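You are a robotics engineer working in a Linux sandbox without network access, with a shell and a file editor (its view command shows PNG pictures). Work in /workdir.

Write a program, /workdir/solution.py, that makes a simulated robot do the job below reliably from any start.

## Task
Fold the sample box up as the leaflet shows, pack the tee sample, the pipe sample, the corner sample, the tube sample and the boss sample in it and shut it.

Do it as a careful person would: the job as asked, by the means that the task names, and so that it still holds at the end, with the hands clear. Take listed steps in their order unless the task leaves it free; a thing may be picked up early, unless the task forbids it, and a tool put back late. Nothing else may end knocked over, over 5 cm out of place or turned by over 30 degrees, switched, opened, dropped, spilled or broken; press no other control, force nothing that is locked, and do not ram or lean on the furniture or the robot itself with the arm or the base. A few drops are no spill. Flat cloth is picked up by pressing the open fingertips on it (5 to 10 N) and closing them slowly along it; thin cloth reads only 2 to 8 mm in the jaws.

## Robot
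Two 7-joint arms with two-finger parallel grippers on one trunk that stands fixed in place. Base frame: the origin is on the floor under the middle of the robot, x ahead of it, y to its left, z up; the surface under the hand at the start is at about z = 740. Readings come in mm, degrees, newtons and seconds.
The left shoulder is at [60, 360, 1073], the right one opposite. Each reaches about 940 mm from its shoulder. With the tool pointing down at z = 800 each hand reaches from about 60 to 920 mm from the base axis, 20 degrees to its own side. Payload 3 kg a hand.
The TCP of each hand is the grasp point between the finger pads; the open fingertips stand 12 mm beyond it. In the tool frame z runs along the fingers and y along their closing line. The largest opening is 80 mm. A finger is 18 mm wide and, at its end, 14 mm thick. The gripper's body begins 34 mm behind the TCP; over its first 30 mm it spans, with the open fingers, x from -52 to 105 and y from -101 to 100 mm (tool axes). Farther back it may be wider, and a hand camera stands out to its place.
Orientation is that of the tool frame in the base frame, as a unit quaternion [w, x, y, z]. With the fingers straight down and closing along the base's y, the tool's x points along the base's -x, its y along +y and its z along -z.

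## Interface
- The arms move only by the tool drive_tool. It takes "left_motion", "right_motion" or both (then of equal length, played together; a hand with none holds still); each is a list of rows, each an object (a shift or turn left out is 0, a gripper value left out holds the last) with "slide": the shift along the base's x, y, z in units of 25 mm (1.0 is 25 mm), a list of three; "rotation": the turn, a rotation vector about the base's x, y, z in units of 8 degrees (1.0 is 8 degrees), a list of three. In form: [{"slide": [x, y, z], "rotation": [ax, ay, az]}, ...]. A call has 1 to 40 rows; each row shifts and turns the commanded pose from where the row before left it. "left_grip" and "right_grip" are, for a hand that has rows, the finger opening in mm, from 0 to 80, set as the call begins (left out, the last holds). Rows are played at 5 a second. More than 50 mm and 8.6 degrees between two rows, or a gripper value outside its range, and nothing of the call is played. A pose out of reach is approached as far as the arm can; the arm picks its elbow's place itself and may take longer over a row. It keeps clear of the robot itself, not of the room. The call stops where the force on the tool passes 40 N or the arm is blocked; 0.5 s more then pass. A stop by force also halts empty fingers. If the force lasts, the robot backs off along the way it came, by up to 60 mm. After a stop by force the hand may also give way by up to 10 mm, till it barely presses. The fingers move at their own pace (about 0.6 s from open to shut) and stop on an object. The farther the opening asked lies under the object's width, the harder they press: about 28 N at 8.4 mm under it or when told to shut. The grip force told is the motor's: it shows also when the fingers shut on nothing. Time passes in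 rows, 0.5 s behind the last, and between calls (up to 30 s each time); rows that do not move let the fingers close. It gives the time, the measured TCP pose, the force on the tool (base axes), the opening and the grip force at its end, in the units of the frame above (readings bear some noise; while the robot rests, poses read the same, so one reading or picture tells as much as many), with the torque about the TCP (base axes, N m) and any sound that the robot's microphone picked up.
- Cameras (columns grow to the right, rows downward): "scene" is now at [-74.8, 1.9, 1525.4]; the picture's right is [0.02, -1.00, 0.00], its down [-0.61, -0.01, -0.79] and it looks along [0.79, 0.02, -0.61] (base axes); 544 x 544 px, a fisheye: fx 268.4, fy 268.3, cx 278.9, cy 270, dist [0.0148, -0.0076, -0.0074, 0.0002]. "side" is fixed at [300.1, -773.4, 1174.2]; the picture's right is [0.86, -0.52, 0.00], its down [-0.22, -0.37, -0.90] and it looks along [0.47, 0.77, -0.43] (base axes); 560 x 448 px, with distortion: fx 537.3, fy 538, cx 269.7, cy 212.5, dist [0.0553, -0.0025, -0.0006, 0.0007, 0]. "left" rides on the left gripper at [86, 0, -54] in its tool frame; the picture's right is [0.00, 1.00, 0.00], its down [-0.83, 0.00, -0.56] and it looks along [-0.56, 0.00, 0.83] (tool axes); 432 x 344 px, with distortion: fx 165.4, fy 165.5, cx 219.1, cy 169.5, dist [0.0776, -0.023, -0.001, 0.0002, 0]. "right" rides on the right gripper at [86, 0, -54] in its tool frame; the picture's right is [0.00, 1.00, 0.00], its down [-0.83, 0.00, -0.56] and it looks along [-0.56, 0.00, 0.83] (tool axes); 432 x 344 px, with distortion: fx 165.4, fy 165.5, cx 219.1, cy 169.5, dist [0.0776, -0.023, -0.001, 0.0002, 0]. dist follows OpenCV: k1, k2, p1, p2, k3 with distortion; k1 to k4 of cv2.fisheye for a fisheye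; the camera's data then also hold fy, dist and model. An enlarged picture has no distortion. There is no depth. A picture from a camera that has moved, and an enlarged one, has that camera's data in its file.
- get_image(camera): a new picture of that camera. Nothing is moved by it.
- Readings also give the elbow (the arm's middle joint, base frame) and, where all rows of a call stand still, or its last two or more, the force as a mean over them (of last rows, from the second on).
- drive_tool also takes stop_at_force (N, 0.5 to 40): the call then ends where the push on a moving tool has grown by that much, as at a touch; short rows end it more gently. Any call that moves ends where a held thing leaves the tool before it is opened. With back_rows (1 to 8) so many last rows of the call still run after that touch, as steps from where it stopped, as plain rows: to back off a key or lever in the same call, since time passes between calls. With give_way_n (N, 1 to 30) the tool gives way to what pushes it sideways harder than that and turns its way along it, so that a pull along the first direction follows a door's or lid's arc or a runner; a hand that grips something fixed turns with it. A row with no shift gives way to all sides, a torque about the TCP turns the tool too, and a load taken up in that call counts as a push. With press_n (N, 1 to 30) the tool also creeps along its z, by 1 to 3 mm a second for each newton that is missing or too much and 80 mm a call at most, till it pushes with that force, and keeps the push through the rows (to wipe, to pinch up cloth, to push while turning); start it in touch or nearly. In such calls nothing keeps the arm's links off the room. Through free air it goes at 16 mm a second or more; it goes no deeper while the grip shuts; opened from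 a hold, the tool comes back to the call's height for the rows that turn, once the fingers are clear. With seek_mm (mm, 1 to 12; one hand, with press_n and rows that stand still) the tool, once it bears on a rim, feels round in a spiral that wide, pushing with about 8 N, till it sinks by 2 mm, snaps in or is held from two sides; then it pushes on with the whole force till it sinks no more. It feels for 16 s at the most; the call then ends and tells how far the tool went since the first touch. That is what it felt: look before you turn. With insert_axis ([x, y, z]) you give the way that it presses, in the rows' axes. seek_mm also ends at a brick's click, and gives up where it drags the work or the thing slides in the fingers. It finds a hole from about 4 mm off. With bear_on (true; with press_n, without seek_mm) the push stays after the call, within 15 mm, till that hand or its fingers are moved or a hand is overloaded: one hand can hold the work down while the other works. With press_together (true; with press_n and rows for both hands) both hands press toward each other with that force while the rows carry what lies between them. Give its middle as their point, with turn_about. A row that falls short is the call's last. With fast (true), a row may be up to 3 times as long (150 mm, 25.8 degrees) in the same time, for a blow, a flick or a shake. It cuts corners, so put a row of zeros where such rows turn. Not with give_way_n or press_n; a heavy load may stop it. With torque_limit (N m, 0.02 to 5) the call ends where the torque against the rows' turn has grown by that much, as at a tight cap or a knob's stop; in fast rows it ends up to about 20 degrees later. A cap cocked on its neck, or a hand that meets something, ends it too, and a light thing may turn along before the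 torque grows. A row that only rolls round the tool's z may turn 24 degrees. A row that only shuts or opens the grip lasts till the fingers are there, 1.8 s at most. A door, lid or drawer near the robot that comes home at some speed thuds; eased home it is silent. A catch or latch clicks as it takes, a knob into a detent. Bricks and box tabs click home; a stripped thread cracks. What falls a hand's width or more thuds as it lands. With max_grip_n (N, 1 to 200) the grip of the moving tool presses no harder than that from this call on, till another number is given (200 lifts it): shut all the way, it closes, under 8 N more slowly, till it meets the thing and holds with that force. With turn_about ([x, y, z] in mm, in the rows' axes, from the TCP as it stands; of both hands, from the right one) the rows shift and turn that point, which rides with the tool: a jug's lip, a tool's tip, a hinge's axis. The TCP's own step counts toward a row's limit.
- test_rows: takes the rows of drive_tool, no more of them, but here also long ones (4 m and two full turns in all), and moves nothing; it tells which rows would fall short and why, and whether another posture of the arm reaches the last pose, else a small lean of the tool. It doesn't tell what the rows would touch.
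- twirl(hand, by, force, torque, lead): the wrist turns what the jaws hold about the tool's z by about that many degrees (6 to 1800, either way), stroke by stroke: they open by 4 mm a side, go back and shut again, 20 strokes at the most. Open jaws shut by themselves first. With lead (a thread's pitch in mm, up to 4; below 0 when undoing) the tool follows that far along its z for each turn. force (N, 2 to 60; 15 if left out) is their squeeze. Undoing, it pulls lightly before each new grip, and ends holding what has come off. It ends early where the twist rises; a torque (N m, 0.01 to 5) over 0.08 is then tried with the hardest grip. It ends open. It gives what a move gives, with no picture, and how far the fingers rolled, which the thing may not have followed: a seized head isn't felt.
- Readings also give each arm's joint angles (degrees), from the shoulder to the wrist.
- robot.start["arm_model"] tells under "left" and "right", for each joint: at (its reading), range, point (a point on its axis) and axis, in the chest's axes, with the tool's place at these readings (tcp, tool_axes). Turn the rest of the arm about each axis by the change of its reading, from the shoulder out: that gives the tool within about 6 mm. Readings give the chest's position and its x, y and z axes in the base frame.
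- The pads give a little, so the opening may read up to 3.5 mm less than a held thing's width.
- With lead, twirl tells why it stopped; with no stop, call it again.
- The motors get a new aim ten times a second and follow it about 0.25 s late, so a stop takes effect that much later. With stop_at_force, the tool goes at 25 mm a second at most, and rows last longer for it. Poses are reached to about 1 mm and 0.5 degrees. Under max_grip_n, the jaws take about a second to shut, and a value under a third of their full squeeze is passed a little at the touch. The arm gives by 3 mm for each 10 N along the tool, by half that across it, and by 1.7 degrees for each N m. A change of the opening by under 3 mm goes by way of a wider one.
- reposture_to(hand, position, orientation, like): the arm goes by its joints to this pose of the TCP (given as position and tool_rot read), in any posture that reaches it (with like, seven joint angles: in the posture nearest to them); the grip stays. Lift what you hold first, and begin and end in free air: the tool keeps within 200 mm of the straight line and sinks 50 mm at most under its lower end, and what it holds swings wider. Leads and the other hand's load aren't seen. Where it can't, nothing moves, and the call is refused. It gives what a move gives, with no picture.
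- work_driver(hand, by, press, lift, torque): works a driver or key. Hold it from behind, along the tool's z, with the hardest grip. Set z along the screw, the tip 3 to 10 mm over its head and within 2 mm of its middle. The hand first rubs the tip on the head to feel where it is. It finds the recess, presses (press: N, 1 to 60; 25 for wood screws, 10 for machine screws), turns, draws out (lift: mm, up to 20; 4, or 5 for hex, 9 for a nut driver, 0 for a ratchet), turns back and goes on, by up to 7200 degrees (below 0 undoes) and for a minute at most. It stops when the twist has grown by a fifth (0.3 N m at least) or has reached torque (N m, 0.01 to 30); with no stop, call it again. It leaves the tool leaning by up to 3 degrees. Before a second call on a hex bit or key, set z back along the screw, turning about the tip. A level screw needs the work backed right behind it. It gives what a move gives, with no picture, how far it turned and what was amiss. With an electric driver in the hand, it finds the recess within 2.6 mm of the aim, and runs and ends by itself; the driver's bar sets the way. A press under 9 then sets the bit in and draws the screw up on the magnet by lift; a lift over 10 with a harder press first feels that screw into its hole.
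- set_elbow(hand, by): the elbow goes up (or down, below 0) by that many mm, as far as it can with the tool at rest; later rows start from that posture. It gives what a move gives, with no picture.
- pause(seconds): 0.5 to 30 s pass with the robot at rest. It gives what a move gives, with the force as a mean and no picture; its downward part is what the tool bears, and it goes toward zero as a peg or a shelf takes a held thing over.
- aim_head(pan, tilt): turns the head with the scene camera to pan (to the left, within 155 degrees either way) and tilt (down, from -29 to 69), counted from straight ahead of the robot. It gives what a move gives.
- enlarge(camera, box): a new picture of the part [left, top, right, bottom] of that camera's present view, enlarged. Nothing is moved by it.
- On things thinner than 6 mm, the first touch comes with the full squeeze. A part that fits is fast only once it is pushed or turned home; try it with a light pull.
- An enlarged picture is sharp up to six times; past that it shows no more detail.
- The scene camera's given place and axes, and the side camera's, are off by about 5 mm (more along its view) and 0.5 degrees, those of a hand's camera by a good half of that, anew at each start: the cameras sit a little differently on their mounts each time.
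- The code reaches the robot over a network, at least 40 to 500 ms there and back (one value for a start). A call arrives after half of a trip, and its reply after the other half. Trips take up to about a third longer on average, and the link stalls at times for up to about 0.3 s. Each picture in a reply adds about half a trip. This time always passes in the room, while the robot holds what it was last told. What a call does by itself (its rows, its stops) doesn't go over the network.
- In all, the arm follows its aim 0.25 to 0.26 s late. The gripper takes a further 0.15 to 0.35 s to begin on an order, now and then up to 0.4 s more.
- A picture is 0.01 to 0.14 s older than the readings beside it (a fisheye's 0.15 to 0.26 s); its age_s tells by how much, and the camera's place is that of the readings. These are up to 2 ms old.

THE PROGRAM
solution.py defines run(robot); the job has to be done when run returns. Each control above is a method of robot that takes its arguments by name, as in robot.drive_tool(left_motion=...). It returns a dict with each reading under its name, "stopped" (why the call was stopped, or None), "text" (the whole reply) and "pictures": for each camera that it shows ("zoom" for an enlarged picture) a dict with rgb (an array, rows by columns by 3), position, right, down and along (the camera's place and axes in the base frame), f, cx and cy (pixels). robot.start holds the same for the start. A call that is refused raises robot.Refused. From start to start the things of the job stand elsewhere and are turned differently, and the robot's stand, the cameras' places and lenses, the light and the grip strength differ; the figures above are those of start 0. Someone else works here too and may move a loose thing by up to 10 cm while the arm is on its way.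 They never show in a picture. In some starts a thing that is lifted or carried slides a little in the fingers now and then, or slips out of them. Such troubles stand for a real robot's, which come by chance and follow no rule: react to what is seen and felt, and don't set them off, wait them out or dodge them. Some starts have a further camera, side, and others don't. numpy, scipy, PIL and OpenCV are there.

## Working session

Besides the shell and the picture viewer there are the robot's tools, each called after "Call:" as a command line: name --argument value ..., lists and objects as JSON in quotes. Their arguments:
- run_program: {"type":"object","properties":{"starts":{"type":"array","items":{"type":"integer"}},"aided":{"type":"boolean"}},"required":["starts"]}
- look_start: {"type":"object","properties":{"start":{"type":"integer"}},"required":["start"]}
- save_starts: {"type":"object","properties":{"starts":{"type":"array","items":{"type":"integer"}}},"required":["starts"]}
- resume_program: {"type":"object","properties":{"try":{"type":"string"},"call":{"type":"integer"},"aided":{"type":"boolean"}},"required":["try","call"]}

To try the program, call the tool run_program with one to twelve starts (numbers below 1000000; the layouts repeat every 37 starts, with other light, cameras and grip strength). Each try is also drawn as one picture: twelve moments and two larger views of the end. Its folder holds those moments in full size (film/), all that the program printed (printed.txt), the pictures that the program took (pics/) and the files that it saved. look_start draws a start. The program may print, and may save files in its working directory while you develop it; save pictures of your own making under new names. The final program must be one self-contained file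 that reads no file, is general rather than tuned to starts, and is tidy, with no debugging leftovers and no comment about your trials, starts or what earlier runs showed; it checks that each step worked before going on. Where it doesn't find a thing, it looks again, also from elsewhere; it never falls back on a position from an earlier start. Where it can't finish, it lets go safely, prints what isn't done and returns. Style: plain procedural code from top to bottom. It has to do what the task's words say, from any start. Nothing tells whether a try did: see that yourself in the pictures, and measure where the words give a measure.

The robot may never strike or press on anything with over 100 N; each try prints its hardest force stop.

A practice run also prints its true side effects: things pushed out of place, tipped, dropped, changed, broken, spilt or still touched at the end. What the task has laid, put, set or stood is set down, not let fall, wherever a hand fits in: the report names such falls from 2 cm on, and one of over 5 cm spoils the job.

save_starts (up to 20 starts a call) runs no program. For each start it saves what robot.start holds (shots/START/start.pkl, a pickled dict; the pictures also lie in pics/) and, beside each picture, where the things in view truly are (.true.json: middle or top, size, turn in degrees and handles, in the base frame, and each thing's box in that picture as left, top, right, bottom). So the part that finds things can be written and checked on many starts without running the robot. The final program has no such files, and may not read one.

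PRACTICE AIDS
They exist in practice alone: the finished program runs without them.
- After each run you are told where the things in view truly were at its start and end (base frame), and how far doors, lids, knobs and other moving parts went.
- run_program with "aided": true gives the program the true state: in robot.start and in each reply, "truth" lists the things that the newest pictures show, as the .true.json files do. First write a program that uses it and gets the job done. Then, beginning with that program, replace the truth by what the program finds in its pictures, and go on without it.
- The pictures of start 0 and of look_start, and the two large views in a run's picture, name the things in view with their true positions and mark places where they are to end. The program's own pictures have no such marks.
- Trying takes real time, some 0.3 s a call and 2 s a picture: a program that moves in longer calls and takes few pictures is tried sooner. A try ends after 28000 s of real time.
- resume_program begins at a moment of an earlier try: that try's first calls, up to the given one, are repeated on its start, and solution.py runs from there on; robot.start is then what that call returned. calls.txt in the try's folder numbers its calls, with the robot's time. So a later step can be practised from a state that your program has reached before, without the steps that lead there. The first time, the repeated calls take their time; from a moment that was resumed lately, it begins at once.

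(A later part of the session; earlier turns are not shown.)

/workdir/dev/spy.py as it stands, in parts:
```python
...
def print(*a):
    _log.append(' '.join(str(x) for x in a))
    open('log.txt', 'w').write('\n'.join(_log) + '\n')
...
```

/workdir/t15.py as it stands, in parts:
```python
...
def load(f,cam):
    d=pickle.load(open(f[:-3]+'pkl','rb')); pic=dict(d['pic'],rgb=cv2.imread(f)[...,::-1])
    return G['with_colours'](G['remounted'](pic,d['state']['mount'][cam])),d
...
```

View /workdir/pics/s.png

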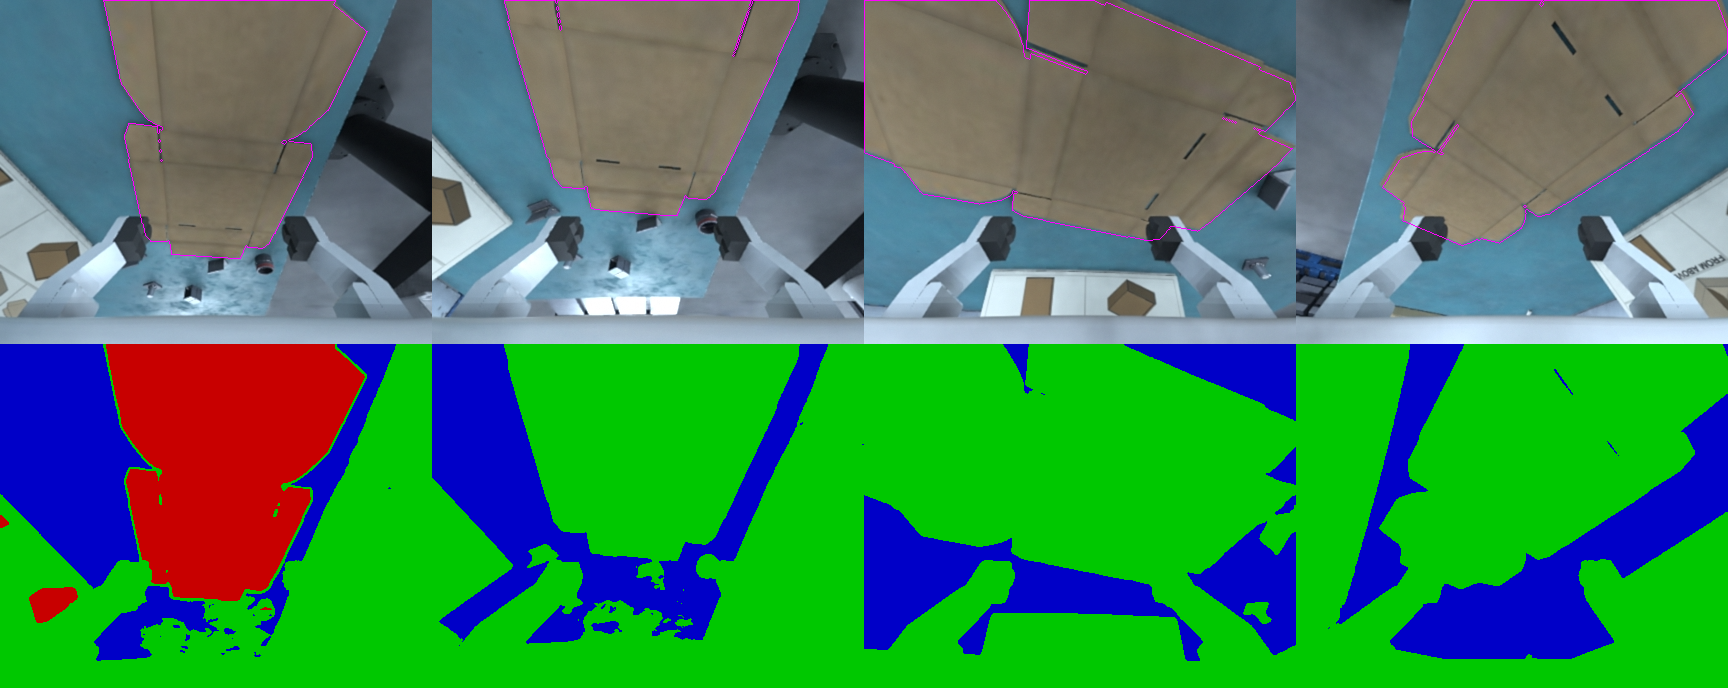

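```bash
cd /workdir && cat > t16.py <<'E'
import glob,pickle,sys,cv2,numpy as np
src=''.join(open(f).read() for f in sorted(glob.glob('src/*.py')))
G={}; exec(src,G); L=pickle.load(open('layouts.pkl','rb'))
rows=[]
for k in range(37):
    st=pickle.load(open(f'shots/{k}/start.pkl','rb')); pose=np.array([*L[k]['box'],L[k]['yaw']-180.])
    for c in ('scene','right','left'):
        pic=st['pictures'][c]; rgb=cv2.GaussianBlur(pic['rgb'].astype(np.float32),(0,0),.7); r,g,b=rgb.transpose(2,0,1); t=r+g+b+10
        m=((g-r)/t>.05)&((b-g)/t<.12)
        sil=cv2.erode(G['silhouette'](dict(pic,card=r),pose,{}),np.ones((7,7)))>0
        sil&=(r-b)/t>.02
        if sil.sum()<200: continue
        B=np.median(rgb[m]/rgb[m].sum(1,keepdims=True),0); C=np.median(rgb[sil]/rgb[sil].sum(1,keepdims=True),0)
        gain=np.array([.252,.362,.386])/B; C2=C*gain; C2/=C2.sum()
        rows.append([*B,B[0]-B[2],C[0]-C[2],C[0]-C[2]-B[0]+B[2],C2[0]-C2[2],C2[1]-C2[0]])
rows=np.array(rows); np.set_printoptions(precision=3,suppress=True)
print('bench r g b, bench warmth, card warmth, diff, balanced card warmth, balanced card green'); print(np.percentile(rows,[0,5,50,95,100],axis=0))
E
python3 t16.py
```

```text
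bench r g b, bench warmth, card warmth, diff, balanced card warmth, balanced card green
[[ 0.222  0.353  0.361 -0.203  0.079  0.278  0.141 -0.088]
 [ 0.231  0.356  0.37  -0.179  0.109  0.284  0.15  -0.083]
 [ 0.25   0.361  0.387 -0.137  0.156  0.293  0.159 -0.075]
 [ 0.265  0.368  0.411 -0.103  0.187  0.302  0.168 -0.068]
 [ 0.277  0.369  0.424 -0.084  0.217  0.306  0.174 -0.058]]
```

```bash
cd /workdir && wc -l src/* && cat mk2.sh && cat src/10_model.py src/20_vision.py
```

```text
  101 src/10_model.py
  167 src/20_vision.py
   55 src/30_samples.py
  176 src/40_motion.py
   73 src/50_look.py
  356 src/60_fold.py
  154 src/70_pack.py
   76 src/90_main.py
 1158 total
#!/bin/bash
# mk2.sh                       -> final solution.py
# mk2.sh dev/x.py [at_N.pkl]   -> with the dev wrapper (and resume state); env STOP="step name"
cd /workdir
if [ -z "$1" ]; then cat src/*.py > solution.py; else cat src/*.py dev/spy.py $1 > solution.py; fi
if [ -n "$2" ]; then python3 -c "
import pickle
b=open('$2','rb').read(); open('solution.py','a').write('RESUME = pickle.loads('+repr(b)+')\n'); print('resume at call',pickle.loads(b)['calls'])"; fi
if [ -n "$STOP" ]; then echo "STOP = '$STOP'" >> solution.py; fi
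python3 -m py_compile solution.py && wc -l solution.py
python3 -m pyflakes solution.py 2>/dev/null | head
"""Fold the sample box up, pack the five samples in it and shut it.

Box frame: origin on the bench under the middle of the box's base, y toward the front wall, z up.
The box is worked with its y along the robot's y, so that its -x side is the near one.
A hand pose is [x, y, z of the fingertips, heading of the tool's x, lean toward x, lean toward y].
"""
from types import SimpleNamespace

import cv2
import numpy as np
from scipy.ndimage import binary_fill_holes, gaussian_filter1d, map_coordinates
from scipy.spatial.transform import Rotation

BENCH = 740.0
CARD = 3.0
SHOULDER = {'left': np.array([60.0, 360.0]), 'right': np.array([60.0, -360.0])}
REACH = 765.0  # from the left shoulder, with the fingers straight down
FOLD_Y, PACK_Y = -110.0, 20.0  # where the box stands while it is folded, and while it is packed and shut
SIDE_UP, WING_UP = 76, 85  # degrees at which these must come to rest
# kind: (opening for it, least and most that the jaws then read, the fingers' place in the box, the room they need)
SAMPLES = {
    'tube': (52, 25, 34, (-32, -30), (32, 24)),
    'pipe': (62, 36, 45, (30, -30), (38, 22)),
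    'boss': (40, 13, 21, (-5, 30), (21, 21)),
    'tee': (30, 2, 8, (-52, 30), (20, 23)),
    'corner': (30, 2, 8, (50, 30), (17, 23)),
}
S = SimpleNamespace()  # what is known of the robot and the scene


class Trouble(Exception):
    """A step did not go as planned."""


def sin(a):
    return np.sin(np.radians(a))


def cos(a):
    return np.cos(np.radians(a))


def turn(v, a):
    return np.array([cos(a) * v[0] - sin(a) * v[1], sin(a) * v[0] + cos(a) * v[1]])


def wrap(a, middle=0.0, period=360.0):
    return middle + (a - middle + period / 2) % period - period / 2


# ---------------------------------------------------------------- the blank

def both_halves(half):
    return half + [(-x, y) for x, y in half[::-1]]


# name: (the panel it hangs on, a point of its crease, the way it points when flat, its outline)
PANELS = {
    'base': (None, (0, 0), (0, 1), both_halves([(91.5, 81.5), (91.5, -81.5)])),
    'front': ('base', (0, 81.5), (0, 1), both_halves([(93, 81.5), (93, 132.6)])),
    'rim': ('front', (0, 132.6), (0, 1), both_halves([(89, 132.6), (89, 139.3)])),
    'inner': ('rim', (0, 139.3), (0, 1), both_halves([(89, 139.3), (86, 188.5), (67, 188.5), (66, 191.5),
                                                      (35, 191.5), (34, 188.5)])),
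    'back': ('base', (0, -81.5), (0, -1), both_halves([(91.5, -81.5), (91.5, -132.6)])),
    'lid': ('back', (0, -132.6), (0, -1), both_halves([(86.8, -132.6), (86.8, -285.6)])),
    'flap': ('lid', (0, -285.6), (0, -1), both_halves([(82, -285.6), (70, -328.5)])),
}
for sign, name in ((-1, 'near'), (1, 'far')):
    for part, parent, crease, way, outline in (
            ('side', 'base', (91.5, 0), (1, 0), [(91.5, -78.2), (143, -78.2), (143, 78.2), (91.5, 78.2)]),
            ('front ear', name + ' side', (0, 78.2), (0, 1),
             [(94.5, 78.2), (141, 78.2), (141, 117), (131, 138.5), (94.5, 138.5)]),
            ('back ear', name + ' side', (0, -78.2), (0, -1),
             [(94.5, -78.2), (141, -78.2), (141, -117), (131, -137), (94.5, -137)]),
            ('wing', 'lid', (86.8, 0), (1, 0), [(86.8, -139), (95, -140.5), (104, -146), (113, -156), (130, -186),
                                                (130, -263), (86.8, -278)])):
        PANELS[f'{name} {part}'] = (parent, (sign * crease[0], crease[1]), (sign * way[0], way[1]),
                                    [(sign * x, y) for x, y in outline])


def edge_points(outline):
    corners = np.array(outline, float)
    runs = [np.linspace(a, b, int(np.linalg.norm(b - a) / 4) + 1, endpoint=False)
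            for a, b in zip(corners, np.roll(corners, -1, axis=0))]
    ring = np.concatenate(runs)
    return np.array([np.column_stack([ring, np.full(len(ring), z)]) for z in (0, CARD)])


RINGS = {name: edge_points(panel[3]) for name, panel in PANELS.items()}


def shape(pose, folds):
    """For each panel, points round both of its faces, in the base frame."""
    frames = {None: (Rotation.from_euler('z', pose[2], degrees=True).as_matrix(), np.array([*pose[:2], BENCH]))}
    for name, (parent, crease, way, _) in PANELS.items():
        axes, origin = frames[parent]
        pivot = np.array([*crease, CARD / 2])
        fold = Rotation.from_rotvec(np.array([way[1], -way[0], 0]) * folds.get(name, 0), degrees=True).as_matrix()
        frames[name] = axes @ fold, origin + axes @ (pivot - fold @ pivot)
    return [RINGS[name] @ frames[name][0].T + frames[name][1] for name in PANELS]


# ---------------------------------------------------------------- seeing the box

def project(pic, points):
    """Where base-frame points lie in a picture."""
    d = np.asarray(points, float) - pic['position']
    x, y, z = d @ pic['right'], d @ pic['down'], d @ pic['along']
    k = pic.get('dist', np.zeros(5))
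    if pic.get('model') == 'fisheye':
        r = np.maximum(np.hypot(x, y), 1e-9)
        t = np.arctan2(r, z)
        gain = t * np.polyval([*k[3::-1], 1], t * t) / r
        u, v = x * gain, y * gain
    else:
        x, y = x / np.maximum(z, 5), y / np.maximum(z, 5)
        r2 = np.minimum(x * x + y * y, 3)
        gain = np.polyval([k[4], k[1], k[0], 1], r2)
        u = x * gain + 2 * k[2] * x * y + k[3] * (r2 + 2 * x * x)
        v = y * gain + 2 * k[3] * x * y + k[2] * (r2 + 2 * y * y)
    return np.stack([pic['f'] * u + pic['cx'], pic.get('fy', pic['f']) * v + pic['cy']], axis=-1)


def remounted(pic, error):
    """The picture with its camera shifted (mm) and turned (degrees) in the camera's own axes."""
    axes = np.column_stack([pic['right'], pic['down'], pic['along']])
    turned = axes @ Rotation.from_rotvec(error[3:], degrees=True).as_matrix()
    return dict(pic, position=pic['position'] + axes @ error[:3],
                right=turned[:, 0], down=turned[:, 1], along=turned[:, 2])


def sample_at(image, uv):
    return map_coordinates(image, [uv[..., 1], uv[..., 0]], order=1, cval=0)


def with_colours(pic):
    """Adds 'warm' (red less blue), and 'card', 'bench' and 'other' as 0 or 1, to a picture."""
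    r, g, b = cv2.GaussianBlur(pic['rgb'].astype(np.float32), (0, 0), 0.7).transpose(2, 0, 1)
    total = r + g + b + 10
    warmth, green, blue = (r - b) / total, (g - r) / total, (b - g) / total
    bench, brown = (green > 0.05) & (blue < 0.12), (warmth > 0.11) & (total > 120)
    limit = 0.11
    if bench.any() and brown.any():
        limit = 0.75 * np.median(warmth[brown]) + 0.25 * np.median(warmth[bench])
    if bench.any():
        bench = (green > np.median(green[bench]) - 0.042) & (blue < np.median(blue[bench]) + 0.055)
    card, bench = (warmth > limit).astype(np.float32), bench.astype(np.float32)
    return dict(pic, warm=r - b, card=card, bench=bench, other=(1 - card) * (1 - bench))


def fill(size, rings):
    """The outline of plates, each given as the picture points round its two faces."""
    mask = np.zeros(size, np.uint8)
    for ring in rings:
        cv2.fillConvexPoly(mask, cv2.convexHull(np.round(ring.reshape(-1, 2) * 8).astype(np.int32)), 1, shift=3)
    return mask.astype(np.float32)


def silhouette(pic, pose, folds):
    return fill(pic['card'].shape, [project(pic, ring) for ring in shape(pose, folds)])


def find_edges(pic, pose, folds, span):
    """For the model's points on its silhouette: their numbers, normals and where the card ends near them."""
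    rings = [project(pic, ring) for ring in shape(pose, folds)]
    mask = fill(pic['card'].shape, rings)
    uv = np.concatenate([ring.reshape(-1, 2) for ring in rings])
    along = np.concatenate([(np.roll(ring, -1, 1) - np.roll(ring, 1, 1)).reshape(-1, 2) for ring in rings])
    normal = along[:, ::-1] * [1, -1] / np.maximum(np.linalg.norm(along, axis=1), 1e-6)[:, None]
    normal *= np.sign(sample_at(mask, uv - 3 * normal) - sample_at(mask, uv + 3 * normal))[:, None]
    in_view = np.all((uv > 6) & (uv < np.array(mask.shape[::-1]) - 7), axis=1)
    outer = (sample_at(mask, uv + 1.6 * normal) < 0.3) & (sample_at(mask, uv + 4 * normal) < 0.1)
    which = np.flatnonzero(in_view & outer & (sample_at(mask, uv - 2.5 * normal) > 0.9))
    uv, normal = uv[which], normal[which]
    steps = np.arange(-span - 2, span + 2.1, 0.25)
    line = uv[:, None] + steps[:, None] * normal[:, None]
    drop = -gaussian_filter1d(sample_at(pic['warm'], line), 2, order=1, axis=1)[:, 8:-8]
    card = sample_at(pic['card'], line)
    drop *= (card[:, :-16] > 0.5) & (card[:, 16:] < 0.5)
    best = steps[8:-8][drop.argmax(axis=1)]
    seen = drop.max(axis=1) > 1.5
    return which[seen], normal[seen], (uv + best[:, None] * normal)[seen], len(which)


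def fit(pics, pose, folds, loose=(), calibrate=False):
    """Fits the box's pose, the loose folds and, if asked, the camera's mount to the card's edges.

    Gives the pose, the folds, the mount's error and the share of the silhouette that agrees.
    """
    def unpack(p):
        return p[:3], {**folds, **dict(zip(loose, p[9:]))}, p[3:9]

    def offsets(p, edges):
        pose, folds, error = unpack(p)
        points = np.concatenate([ring.reshape(-1, 3) for ring in shape(pose, folds)])
        return np.concatenate([((project(remounted(pic, error), points[which]) - at) * normal).sum(axis=1)
                               for pic, (which, normal, at, _) in zip(pics, edges)])

    start = np.array([*pose, *np.zeros(6), *[folds.get(name, 0) for name in loose]], float)
    doubt = np.array([30, 30, 10, *[3 * calibrate + 1e-4] * 3, *[0.3 * calibrate + 1e-4] * 3, *[3] * len(loose)])
    p = start.copy()
    for span in (14, 10, 7, 4, 3, 2, 2):
        pose, now, error = unpack(p)
        edges = [find_edges(remounted(pic, error), pose, now, span) for pic in pics]
        miss = offsets(p, edges)
        slope = np.column_stack([(offsets(p + step, edges) - miss) / 0.01 for step in np.eye(len(p)) * 0.01])
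        change = np.zeros(len(p))
        for _ in range(5):
            weight = 0.5 / (1 + ((miss + slope @ change) / (span / 3)) ** 2) ** 2
            change = -np.linalg.solve(slope.T * weight @ slope + np.diag(doubt ** -2),
                                      slope.T @ (weight * miss) + (p - start) / doubt ** 2)
        p += change
    return *unpack(p), np.sum(np.abs(offsets(p, edges)) < 1.2) / max(1, sum(edge[3] for edge in edges))


def mismatch(pics, pose, folds, doubt=0.5):
    """The share of the silhouette by which model and pictures differ; what may hide the card counts by doubt."""
    around = in_base(pose, [(x, y, 0) for x in np.linspace(-180, 180, 9) for y in np.linspace(-350, 220, 9)])
    wrong, area = 0, 1
    for pic in pics:
        mask = silhouette(pic, pose, folds)
        near = fill(mask.shape, [project(pic, around)])
        wrong += (mask * (pic['bench'] + doubt * pic['other']) + (1 - mask) * near * pic['card']).sum()
        area += mask.sum()
    return wrong / area


def in_base(pose, points):
    x, y, z = np.array(points, float).T
    return np.column_stack([turn((x, y), pose[2]).T + pose[:2], z + BENCH])


def from_above(pic, image, xs, ys, height=0.0):
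    """An image as seen on a level grid; rows run along x."""
    x, y = np.meshgrid(xs, ys, indexing='ij')
    uv = project(pic, np.stack([x, y, np.full_like(x, BENCH + height)], axis=-1)).astype(np.float32)
    return cv2.remap(image, uv[..., 0], uv[..., 1], cv2.INTER_LINEAR)


def search_box(pic, folds, guess, yaws):
    """The pose at which the box's silhouette best covers card in a picture of the whole bench."""
    xs, ys = np.arange(0, 1300, 4.0), np.arange(-900, 700, 4.0)
    evidence = from_above(pic, pic['card'] - pic['bench'], xs, ys)
    best = (-np.inf, None)
    for yaw in yaws:
        rings = []
        for ring in shape([*guess, yaw], folds):
            ray = ring - pic['position']
            shadow = pic['position'] + ray * (BENCH - pic['position'][2]) / ray[..., 2:]
            rings.append((shadow[..., 1::-1] - guess[::-1]) / 4 + 90)
        mask = fill((181, 181), rings)
        score = cv2.matchTemplate(evidence, 2 * mask - cv2.dilate(mask, np.ones((11, 11))), cv2.TM_CCORR)
        i, j = np.unravel_index(score.argmax(), score.shape)
        if score[i, j] / mask.sum() > best[0]:
            best = score[i, j] / mask.sum(), np.array([xs[i + 90], ys[j + 90], wrap(yaw)])
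    if best[0] < 0.5:
        raise Trouble('the box is not to be seen')
    return best[1]


def bench_edge(pic, xs, ys):
    """The x at which the bench begins, between the given y."""
    bench, card = (from_above(pic, pic[key], xs, ys) > 0.5 for key in ('bench', 'card'))
    begins = (np.cumsum(2 * bench - 1, axis=0) + 1e-3 * np.arange(len(xs))[:, None]).argmin(axis=0)
    plain = (begins > 2) & (begins < len(xs) - 8)
    plain &= ~np.array([card[max(0, k - 6):k + 3, j].any() for j, k in enumerate(begins)])
    return xs[begins[plain]] + (xs[1] - xs[0]) / 2
```

```bash
cd /workdir && cat src/30_samples.py src/40_motion.py src/50_look.py
```

```text
# ---------------------------------------------------------------- seeing the samples

def disc(pixels):
    return cv2.getStructuringElement(cv2.MORPH_ELLIPSE, (pixels, pixels))


def find_samples(pic, xs, ys, pose, folds):
    """The middles of sample-sized things outside the box, the plainest first, on a grid of 2 mm."""
    known = from_above(pic, np.maximum(pic['bench'], silhouette(pic, pose, folds)), xs, ys, 15)
    large = cv2.morphologyEx((known < 0.5).astype(np.uint8), cv2.MORPH_OPEN, disc(41))
    tray = [(x, y, z) for x in (-95, 95) for y in (-83, 83) for z in (0, 55 * (folds.get('front', 0) > 60))]
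    outside = 1 - fill(pic['card'].shape, [project(pic, in_base(pose, tray))])
    small = from_above(pic, pic['other'] * outside, xs, ys, 15) * (1 - cv2.dilate(large, disc(5)))
    score, found = cv2.GaussianBlur(small, (0, 0), 7) * (cv2.blur(known, (61, 61)) > 0.55), []
    while score.max() > 0.5:
        i, j = np.unravel_index(score.argmax(), score.shape)
        found.append(np.array([xs[i], ys[j]]))
        cv2.circle(score, (int(j), int(i)), 24, 0, -1)
    return found


def describe_sample(pic, point):
    """The kind, middle, heading of the long side and breadth of the sample seen straight down near a point.

    The corner's heading is such that its upright leg is on the left.
    """
    steps = np.arange(-60, 60, 0.5)
    r, g, b = from_above(pic, cv2.GaussianBlur(pic['rgb'].astype(np.float32), (0, 0), 1.2),
                         point[0] + steps, point[1] + steps, 5).transpose(2, 0, 1)
    total = r + g + b + 10
    green, card = (g - r) / total, from_above(pic, pic['card'], point[0] + steps, point[1] + steps, 5)
    card = cv2.dilate(cv2.morphologyEx(card, cv2.MORPH_OPEN, disc(35)), disc(9))
    mask = (green < 0.5 * np.median(green[green > 0.04] if (green > 0.04).any() else 0.1)) & (card < 0.5)
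    mask = cv2.morphologyEx(mask.astype(np.uint8), cv2.MORPH_OPEN, disc(5))
    hulls = [cv2.convexHull(c) for c in cv2.findContours(mask, cv2.RETR_EXTERNAL, cv2.CHAIN_APPROX_NONE)[0]]
    hulls = [hull for hull in hulls if 600 < cv2.contourArea(hull) / 4 < 3400]
    if not hulls:
        raise Trouble('no sample lies there')
    hull = min(hulls, key=lambda hull: np.linalg.norm(hull.mean(axis=0) - 120))
    centre, sides, angle = cv2.minAreaRect(hull[..., ::-1].copy())
    heading, breadth = angle + 90 * (sides[1] > sides[0]), min(sides) / 2
    inside = cv2.fillConvexPoly(np.zeros_like(mask), hull, 1) > 0
    r, g, b = (colour / np.median(colour[inside & (mask > 0)]) for colour in (r, g, b))
    stickers = {'tee': np.minimum(r, g) - b, 'corner': b - np.maximum(r, g), 'tube': g - np.maximum(r, b)}
    stickers = {kind: np.argwhere(inside & (excess > 0.15 * np.maximum(g, 1))) for kind, excess in stickers.items()}
    kind = max(stickers, key=lambda kind: len(stickers[kind]))
    if max(sides) < 1.15 * min(sides):
        kind = 'pipe' if cv2.contourArea(hull) < 0.87 * sides[0] * sides[1] else 'boss'
    elif len(stickers[kind]) < 80:
        kind = 'unknown'
    elif kind == 'corner' and (stickers[kind].mean(axis=0) - centre) @ turn((0, 1), heading) > 0:
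        heading += 180
    return kind, point + np.array(centre) / 2 - 60, heading, breadth

# ---------------------------------------------------------------- moving the hands

def tool_frame(pose):
    lean = Rotation.from_rotvec([-pose[5], pose[4], 0], degrees=True)
    axes = (lean * Rotation.from_euler('z', pose[3], degrees=True)).as_matrix() @ np.diag([1.0, -1, -1])
    return np.array(pose[:3]) - 12 * axes[:, 2], axes


def measured(hand):
    w, x, y, z = S.reply[hand + '_tool_rot']
    axes = Rotation.from_quat([x, y, z, w]).as_matrix()
    slant = np.hypot(*axes[:2, 2])
    lean = -axes[:2, 2] * np.degrees(np.arctan2(slant, -axes[2, 2])) / max(slant, 1e-9)
    ahead = Rotation.from_rotvec([lean[1], -lean[0], 0], degrees=True).apply(axes[:, 0])
    heading = wrap(np.degrees(np.arctan2(ahead[1], ahead[0])), S.aim[hand][3])
    return np.array([*(S.reply[hand + '_position'] + 12 * axes[:, 2]), heading, *lean])


def force(hand):
    return np.array(S.reply[hand + '_force'], float)


def width(hand):
    return S.reply[hand + '_gripper_width']


def rows_through(poses):
    frames = [tool_frame(pose) for pose in poses]
    return [{'slide': ((b[0] - a[0]) / 25).tolist(),
             'rotation': (Rotation.from_matrix(b[1] @ a[1].T).as_rotvec(degrees=True) / 8).tolist()}
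            for a, b in zip(frames, frames[1:])]


def move(paths, mm=40.0, deg=8.0, grips=None, hold=0, may_stop=False, **options):
    """Moves hands through their lists of poses, together, at mm and deg a row, and rests for hold rows."""
    for hand in paths:
        if np.linalg.norm(force(hand)) < 2.5 and np.linalg.norm((measured(hand) - S.aim[hand])[:3]) > 2:
            S.aim[hand] = measured(hand)
    tracks = {hand: [S.aim[hand]] for hand in paths}
    legs = max(len(path) for path in paths.values())
    for leg in range(legs):
        ways = {hand: path[min(leg, len(path) - 1)] - tracks[hand][-1] for hand, path in paths.items()}
        length = max(np.linalg.norm(way[:3]) + 0.21 * np.hypot(*way[4:]) for way in ways.values())
        count = int(np.ceil(max(0.5, length / mm, *[np.linalg.norm(way[3:]) / deg for way in ways.values()]) - 1e-6))
        shares = [k / count for k in range(1, count)]
        if leg == legs - 1 and length / count > 10:
            shares += [1 - rest / count for rest in (0.45, 0.18, 0.05)]
        for hand, way in ways.items():
            tracks[hand] += [tracks[hand][-1] + way * share for share in shares + [1]]
    rows = {hand: rows_through(track + track[-1:] * hold) for hand, track in tracks.items()}
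    for first in range(0, max(map(len, rows.values())), 40):
        S.reply = S.robot.drive_tool(**{hand + '_motion': rows[hand][first:first + 40] for hand in paths},
                                     **{hand + '_grip': float(grip) for hand, grip in (grips or {}).items()},
                                     **options)
        S.clicks += S.reply['text'].partition('heard:')[2].count('click')
        if S.reply['stopped']:
            break
    for hand in S.aim:
        off = np.linalg.norm((measured(hand) - S.aim[hand])[:3])
        if hand in paths:
            S.aim[hand] = measured(hand) if S.reply['stopped'] or 'press_n' in options else tracks[hand][-1]
        elif S.reply['stopped'] and np.linalg.norm(force(hand)) < 10 and off > 5:
            S.aim[hand] = measured(hand)
    if S.reply['stopped'] and not may_stop:
        raise Trouble(S.reply['stopped'])
    for hand in paths:
        off = np.linalg.norm((measured(hand) - S.aim[hand])[:3])
        if 'out of reach' in S.reply['text'] and off > 8 + np.linalg.norm(force(hand)):
            S.aim[hand] = measured(hand)
            raise Trouble(f'the {hand} hand fell short')


def go(hand, *path, grip=None, **options):
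    move({hand: path}, grips=None if grip is None else {hand: grip}, **options)


def at(x, y, z, heading, lean_x=0.0, lean_y=0.0):
    """A hand pose given in the box's frame."""
    yaw = S.frame[2]
    return np.array([*(S.frame[:2] + turn((x, y), yaw)), BENCH + z, heading + yaw, *turn((lean_x, lean_y), yaw)])


def above(pose, z):
    return np.array([*pose[:2], BENCH + z, *pose[3:]])


def rise(hand, z=100.0, **options):
    go(hand, above(S.aim[hand], max(z, S.aim[hand][2] - BENCH)), **options)


def way_to(hand, pose, z):
    """A path to a pose at a height that clears the box and the samples, bowed round the arm's own shoulder."""
    start, end = (above(place, max(z, place[2] - BENCH)) for place in (S.aim[hand], pose))
    middle = (start + end) / 2
    first, half, last = (np.linalg.norm(place[:2] - SHOULDER[hand]) for place in (start, middle, end))
    wanted = min(480, (first + last) / 2)
    middle[:2] += (middle[:2] - SHOULDER[hand]) * (wanted / half - 1)
    needed = (start[2] > S.aim[hand][2] + 5, half < wanted - 25, end[2] > pose[2] + 5, True)
    return [place for place, need in zip((start, middle, end, pose), needed) if need]


def travel(hand, pose, z=100.0, **options):
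    go(hand, *way_to(hand, pose, z), **options)


def untwist(hand):
    """Brings the elbow back over the line from shoulder to hand, where it has wandered off."""
    joints = S.reply[hand + '_joint angles']
    if abs(joints[2]) > 35:
        sign = 1 if hand == 'right' else -1
        way = np.degrees(np.arctan2(*(S.aim[hand][:2] - SHOULDER[hand])[::-1]))
        like = [sign * way, joints[1], 0, joints[3], 0, joints[5], sign * (way + 180 - S.aim[hand][3])]
        S.reply = S.robot.reposture_to(hand=hand, position=list(S.reply[hand + '_position']),
                                       orientation=list(S.reply[hand + '_tool_rot']), like=list(map(float, like)))


def park(hand, y=None):
    """Takes a hand out of the way, to its own side of the box."""
    sign = 1 if hand == 'left' else -1
    y = S.box[1] + 330 * sign if y is None else y
    pose = np.array([590, np.clip(y, -560, 560), BENCH + 150, 180 - 90 * sign, 0, 0])
    if np.abs(pose - S.aim[hand]).max() > 25:
        travel(hand, pose, 78)
    untwist(hand)


def pinch(hand, pose, least, most):
    """Shuts the jaws at a pose and checks that they hold something of the right thickness."""
    go(hand, pose, grip=0, hold=4)
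    if width(hand) > most:
        go(hand, pose, hold=3)
    if not least < width(hand) < most:
        raise Trouble(f'the {hand} jaws read {width(hand)} mm')


def release(hand, opening):
    go(hand, S.aim[hand], grip=opening, hold=3)


def hover(hand, x, y, heading, lean_x, lean_y):
    """Brings the shut fingertips to just over the flat card."""
    along, across = turn((lean_x, lean_y), -heading)
    pose = at(x, y, 6.3 + 7 * abs(sin(along)) + 12 * abs(sin(across)), heading, lean_x, lean_y)
    travel(hand, above(pose, 90), grip=0)
    go(hand, pose, hold=1)


def bear(hand, newtons):
    """Presses the card down from hover(); the push stays till the hand moves."""
    go(hand, S.aim[hand] - [0, 0, 5, 0, 0, 0], mm=1, hold=2, may_stop=True)
    for _ in range(6):
        missing = newtons - force(hand)[2]
        if missing < 3:
            return
        go(hand, S.aim[hand] - [0, 0, missing / 2.9, 0, 0, 0], mm=1.5, hold=2, may_stop=True)
    raise Trouble(f'the {hand} hand finds nothing to hold down')


def let_go():
    """Sets down what is carried, opens what pinches and lifts both hands clear."""
    if S.carried is not None and width('left') > 2:
        try:
            travel('left', above(S.carried, 30), 76, mm=20)
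            go('left', S.carried, mm=3, stop_at_force=6, may_stop=True)
        except (Trouble, S.robot.Refused):
            pass
    S.carried = None
    for hand in sorted(S.aim, key=lambda hand: -S.aim[hand][2]):
        try:
            if 1.2 < width(hand) < 60:
                go(hand, measured(hand), grip=width(hand) + 14, hold=3, may_stop=True, max_grip_n=200)
            rise(hand, 80, mm=15, may_stop=True)
        except (Trouble, S.robot.Refused):
            pass


# ---------------------------------------------------------------- looking

def picture(camera):
    return with_colours(remounted(S.robot.get_image(camera=camera)['pictures'][camera], S.mount[camera]))


def close_up(camera, whole, points):
    """An enlarged picture of the part of a camera's view that holds these points."""
    uv = np.clip(project(whole, points), 0, whole['rgb'].shape[1::-1])
    reply = S.robot.enlarge(camera=camera, box=[int(v) for v in (*uv.min(axis=0), *uv.max(axis=0))])
    return with_colours(remounted(reply['pictures']['zoom'], S.mount[camera]))


def overview():
    """The bench as the head sees it, with the hands out of the way."""
    side = np.array([390, 550, BENCH + 260, 90, 0, 0.0])
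    move({'left': way_to('left', side, 78), 'right': way_to('right', side * [1, -1, 1, 3, 1, 1], 78)})
    for hand in S.aim:
        untwist(hand)
    return picture('scene')


def look_from(point, heading=270.0, height=165.0):
    travel('right', np.array([*point, BENCH + height, heading, 0, 0]), hold=1)
    return picture('right')


def survey():
    """Finds the blank and the bench's edge, and where the right hand's camera sits on its mount."""
    scene = overview()
    pose = search_box(scene, S.folds, S.box[:2], np.arange(0, 360, 4))
    seen_from_head = pose = fit([scene], pose, S.folds)[0]
    edges = bench_edge(scene, np.arange(200, 700, 4.0), np.arange(-450, 250, 10.0))
    if len(edges) < 10:
        raise Trouble('the edge of the bench is not to be seen')
    S.edge = np.median(edges)
    middle = pose[:2] + turn((0, -65), pose[2])
    pics = [look_from(middle + turn((aside, 0), heading), heading, height)
            for heading, aside, height in ((270, 90, 165), (270, -70, 165), (190, 20, 130), (125, 40, 165))]
    pose, _, error, share = fit(pics, pose, S.folds, calibrate=True)
    if share < 0.5:
        raise Trouble('the blank is not seen well')
    S.mount['right'] = S.mount['right'] + error
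    head_error = np.array([*(seen_from_head - pose)[:2], 0])
    S.mount['scene'][:3] -= [head_error @ scene[axis] for axis in ('right', 'down', 'along')]
    S.box = S.frame = pose
    pic = look_from((S.edge + 70, pose[1] - 30))
    edges = bench_edge(pic, S.edge + np.arange(-40, 40, 1.0), pose[1] + np.arange(-170, 330, 4.0))
    S.edge = np.median(edges) if len(edges) > 10 else S.edge - head_error[0] + 12
    S.surveyed = True


def locate(*loose):
    """Measures the box's pose and the loose folds from two places with the right hand's camera."""
    for attempt in range(3):
        points = [S.box[:2] + turn((0, y), S.box[2]) - [0, 15] for y in (-210, 0)]
        points = sorted(np.clip(points, [400, -520], [760, 300]), key=lambda point: point[1])
        if S.aim['left'][1] < points[1][1] + 275:
            park('left', points[1][1] + 345)
        pics = [look_from(point, height=165 + 25 * attempt) for point in points]
        pose, folds = S.box, dict(S.folds)
        for _ in range(2):
            for name in loose:
                angles = (0, 20, 40, 90) if name.endswith('ear') else range(0, 111, 10)
                folds[name] = min(angles, key=lambda angle: mismatch(pics, pose, {**folds, name: angle}))
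            upright = [name for name in folds if folds[name] and name.endswith(('side', 'wing', 'flap'))]
            pose, folds, _, S.share = fit(pics, pose, folds, upright)
        if S.share > 0.5 and mismatch(pics, pose, folds, 0) < 0.04:
            S.box, S.frame, S.folds = pose, pose, folds
            return pics[1]
        S.box = search_box(overview(), S.folds, S.box[:2], S.box[2] + np.arange(-120, 121, 4))
    raise Trouble('the box does not look as it should')
```

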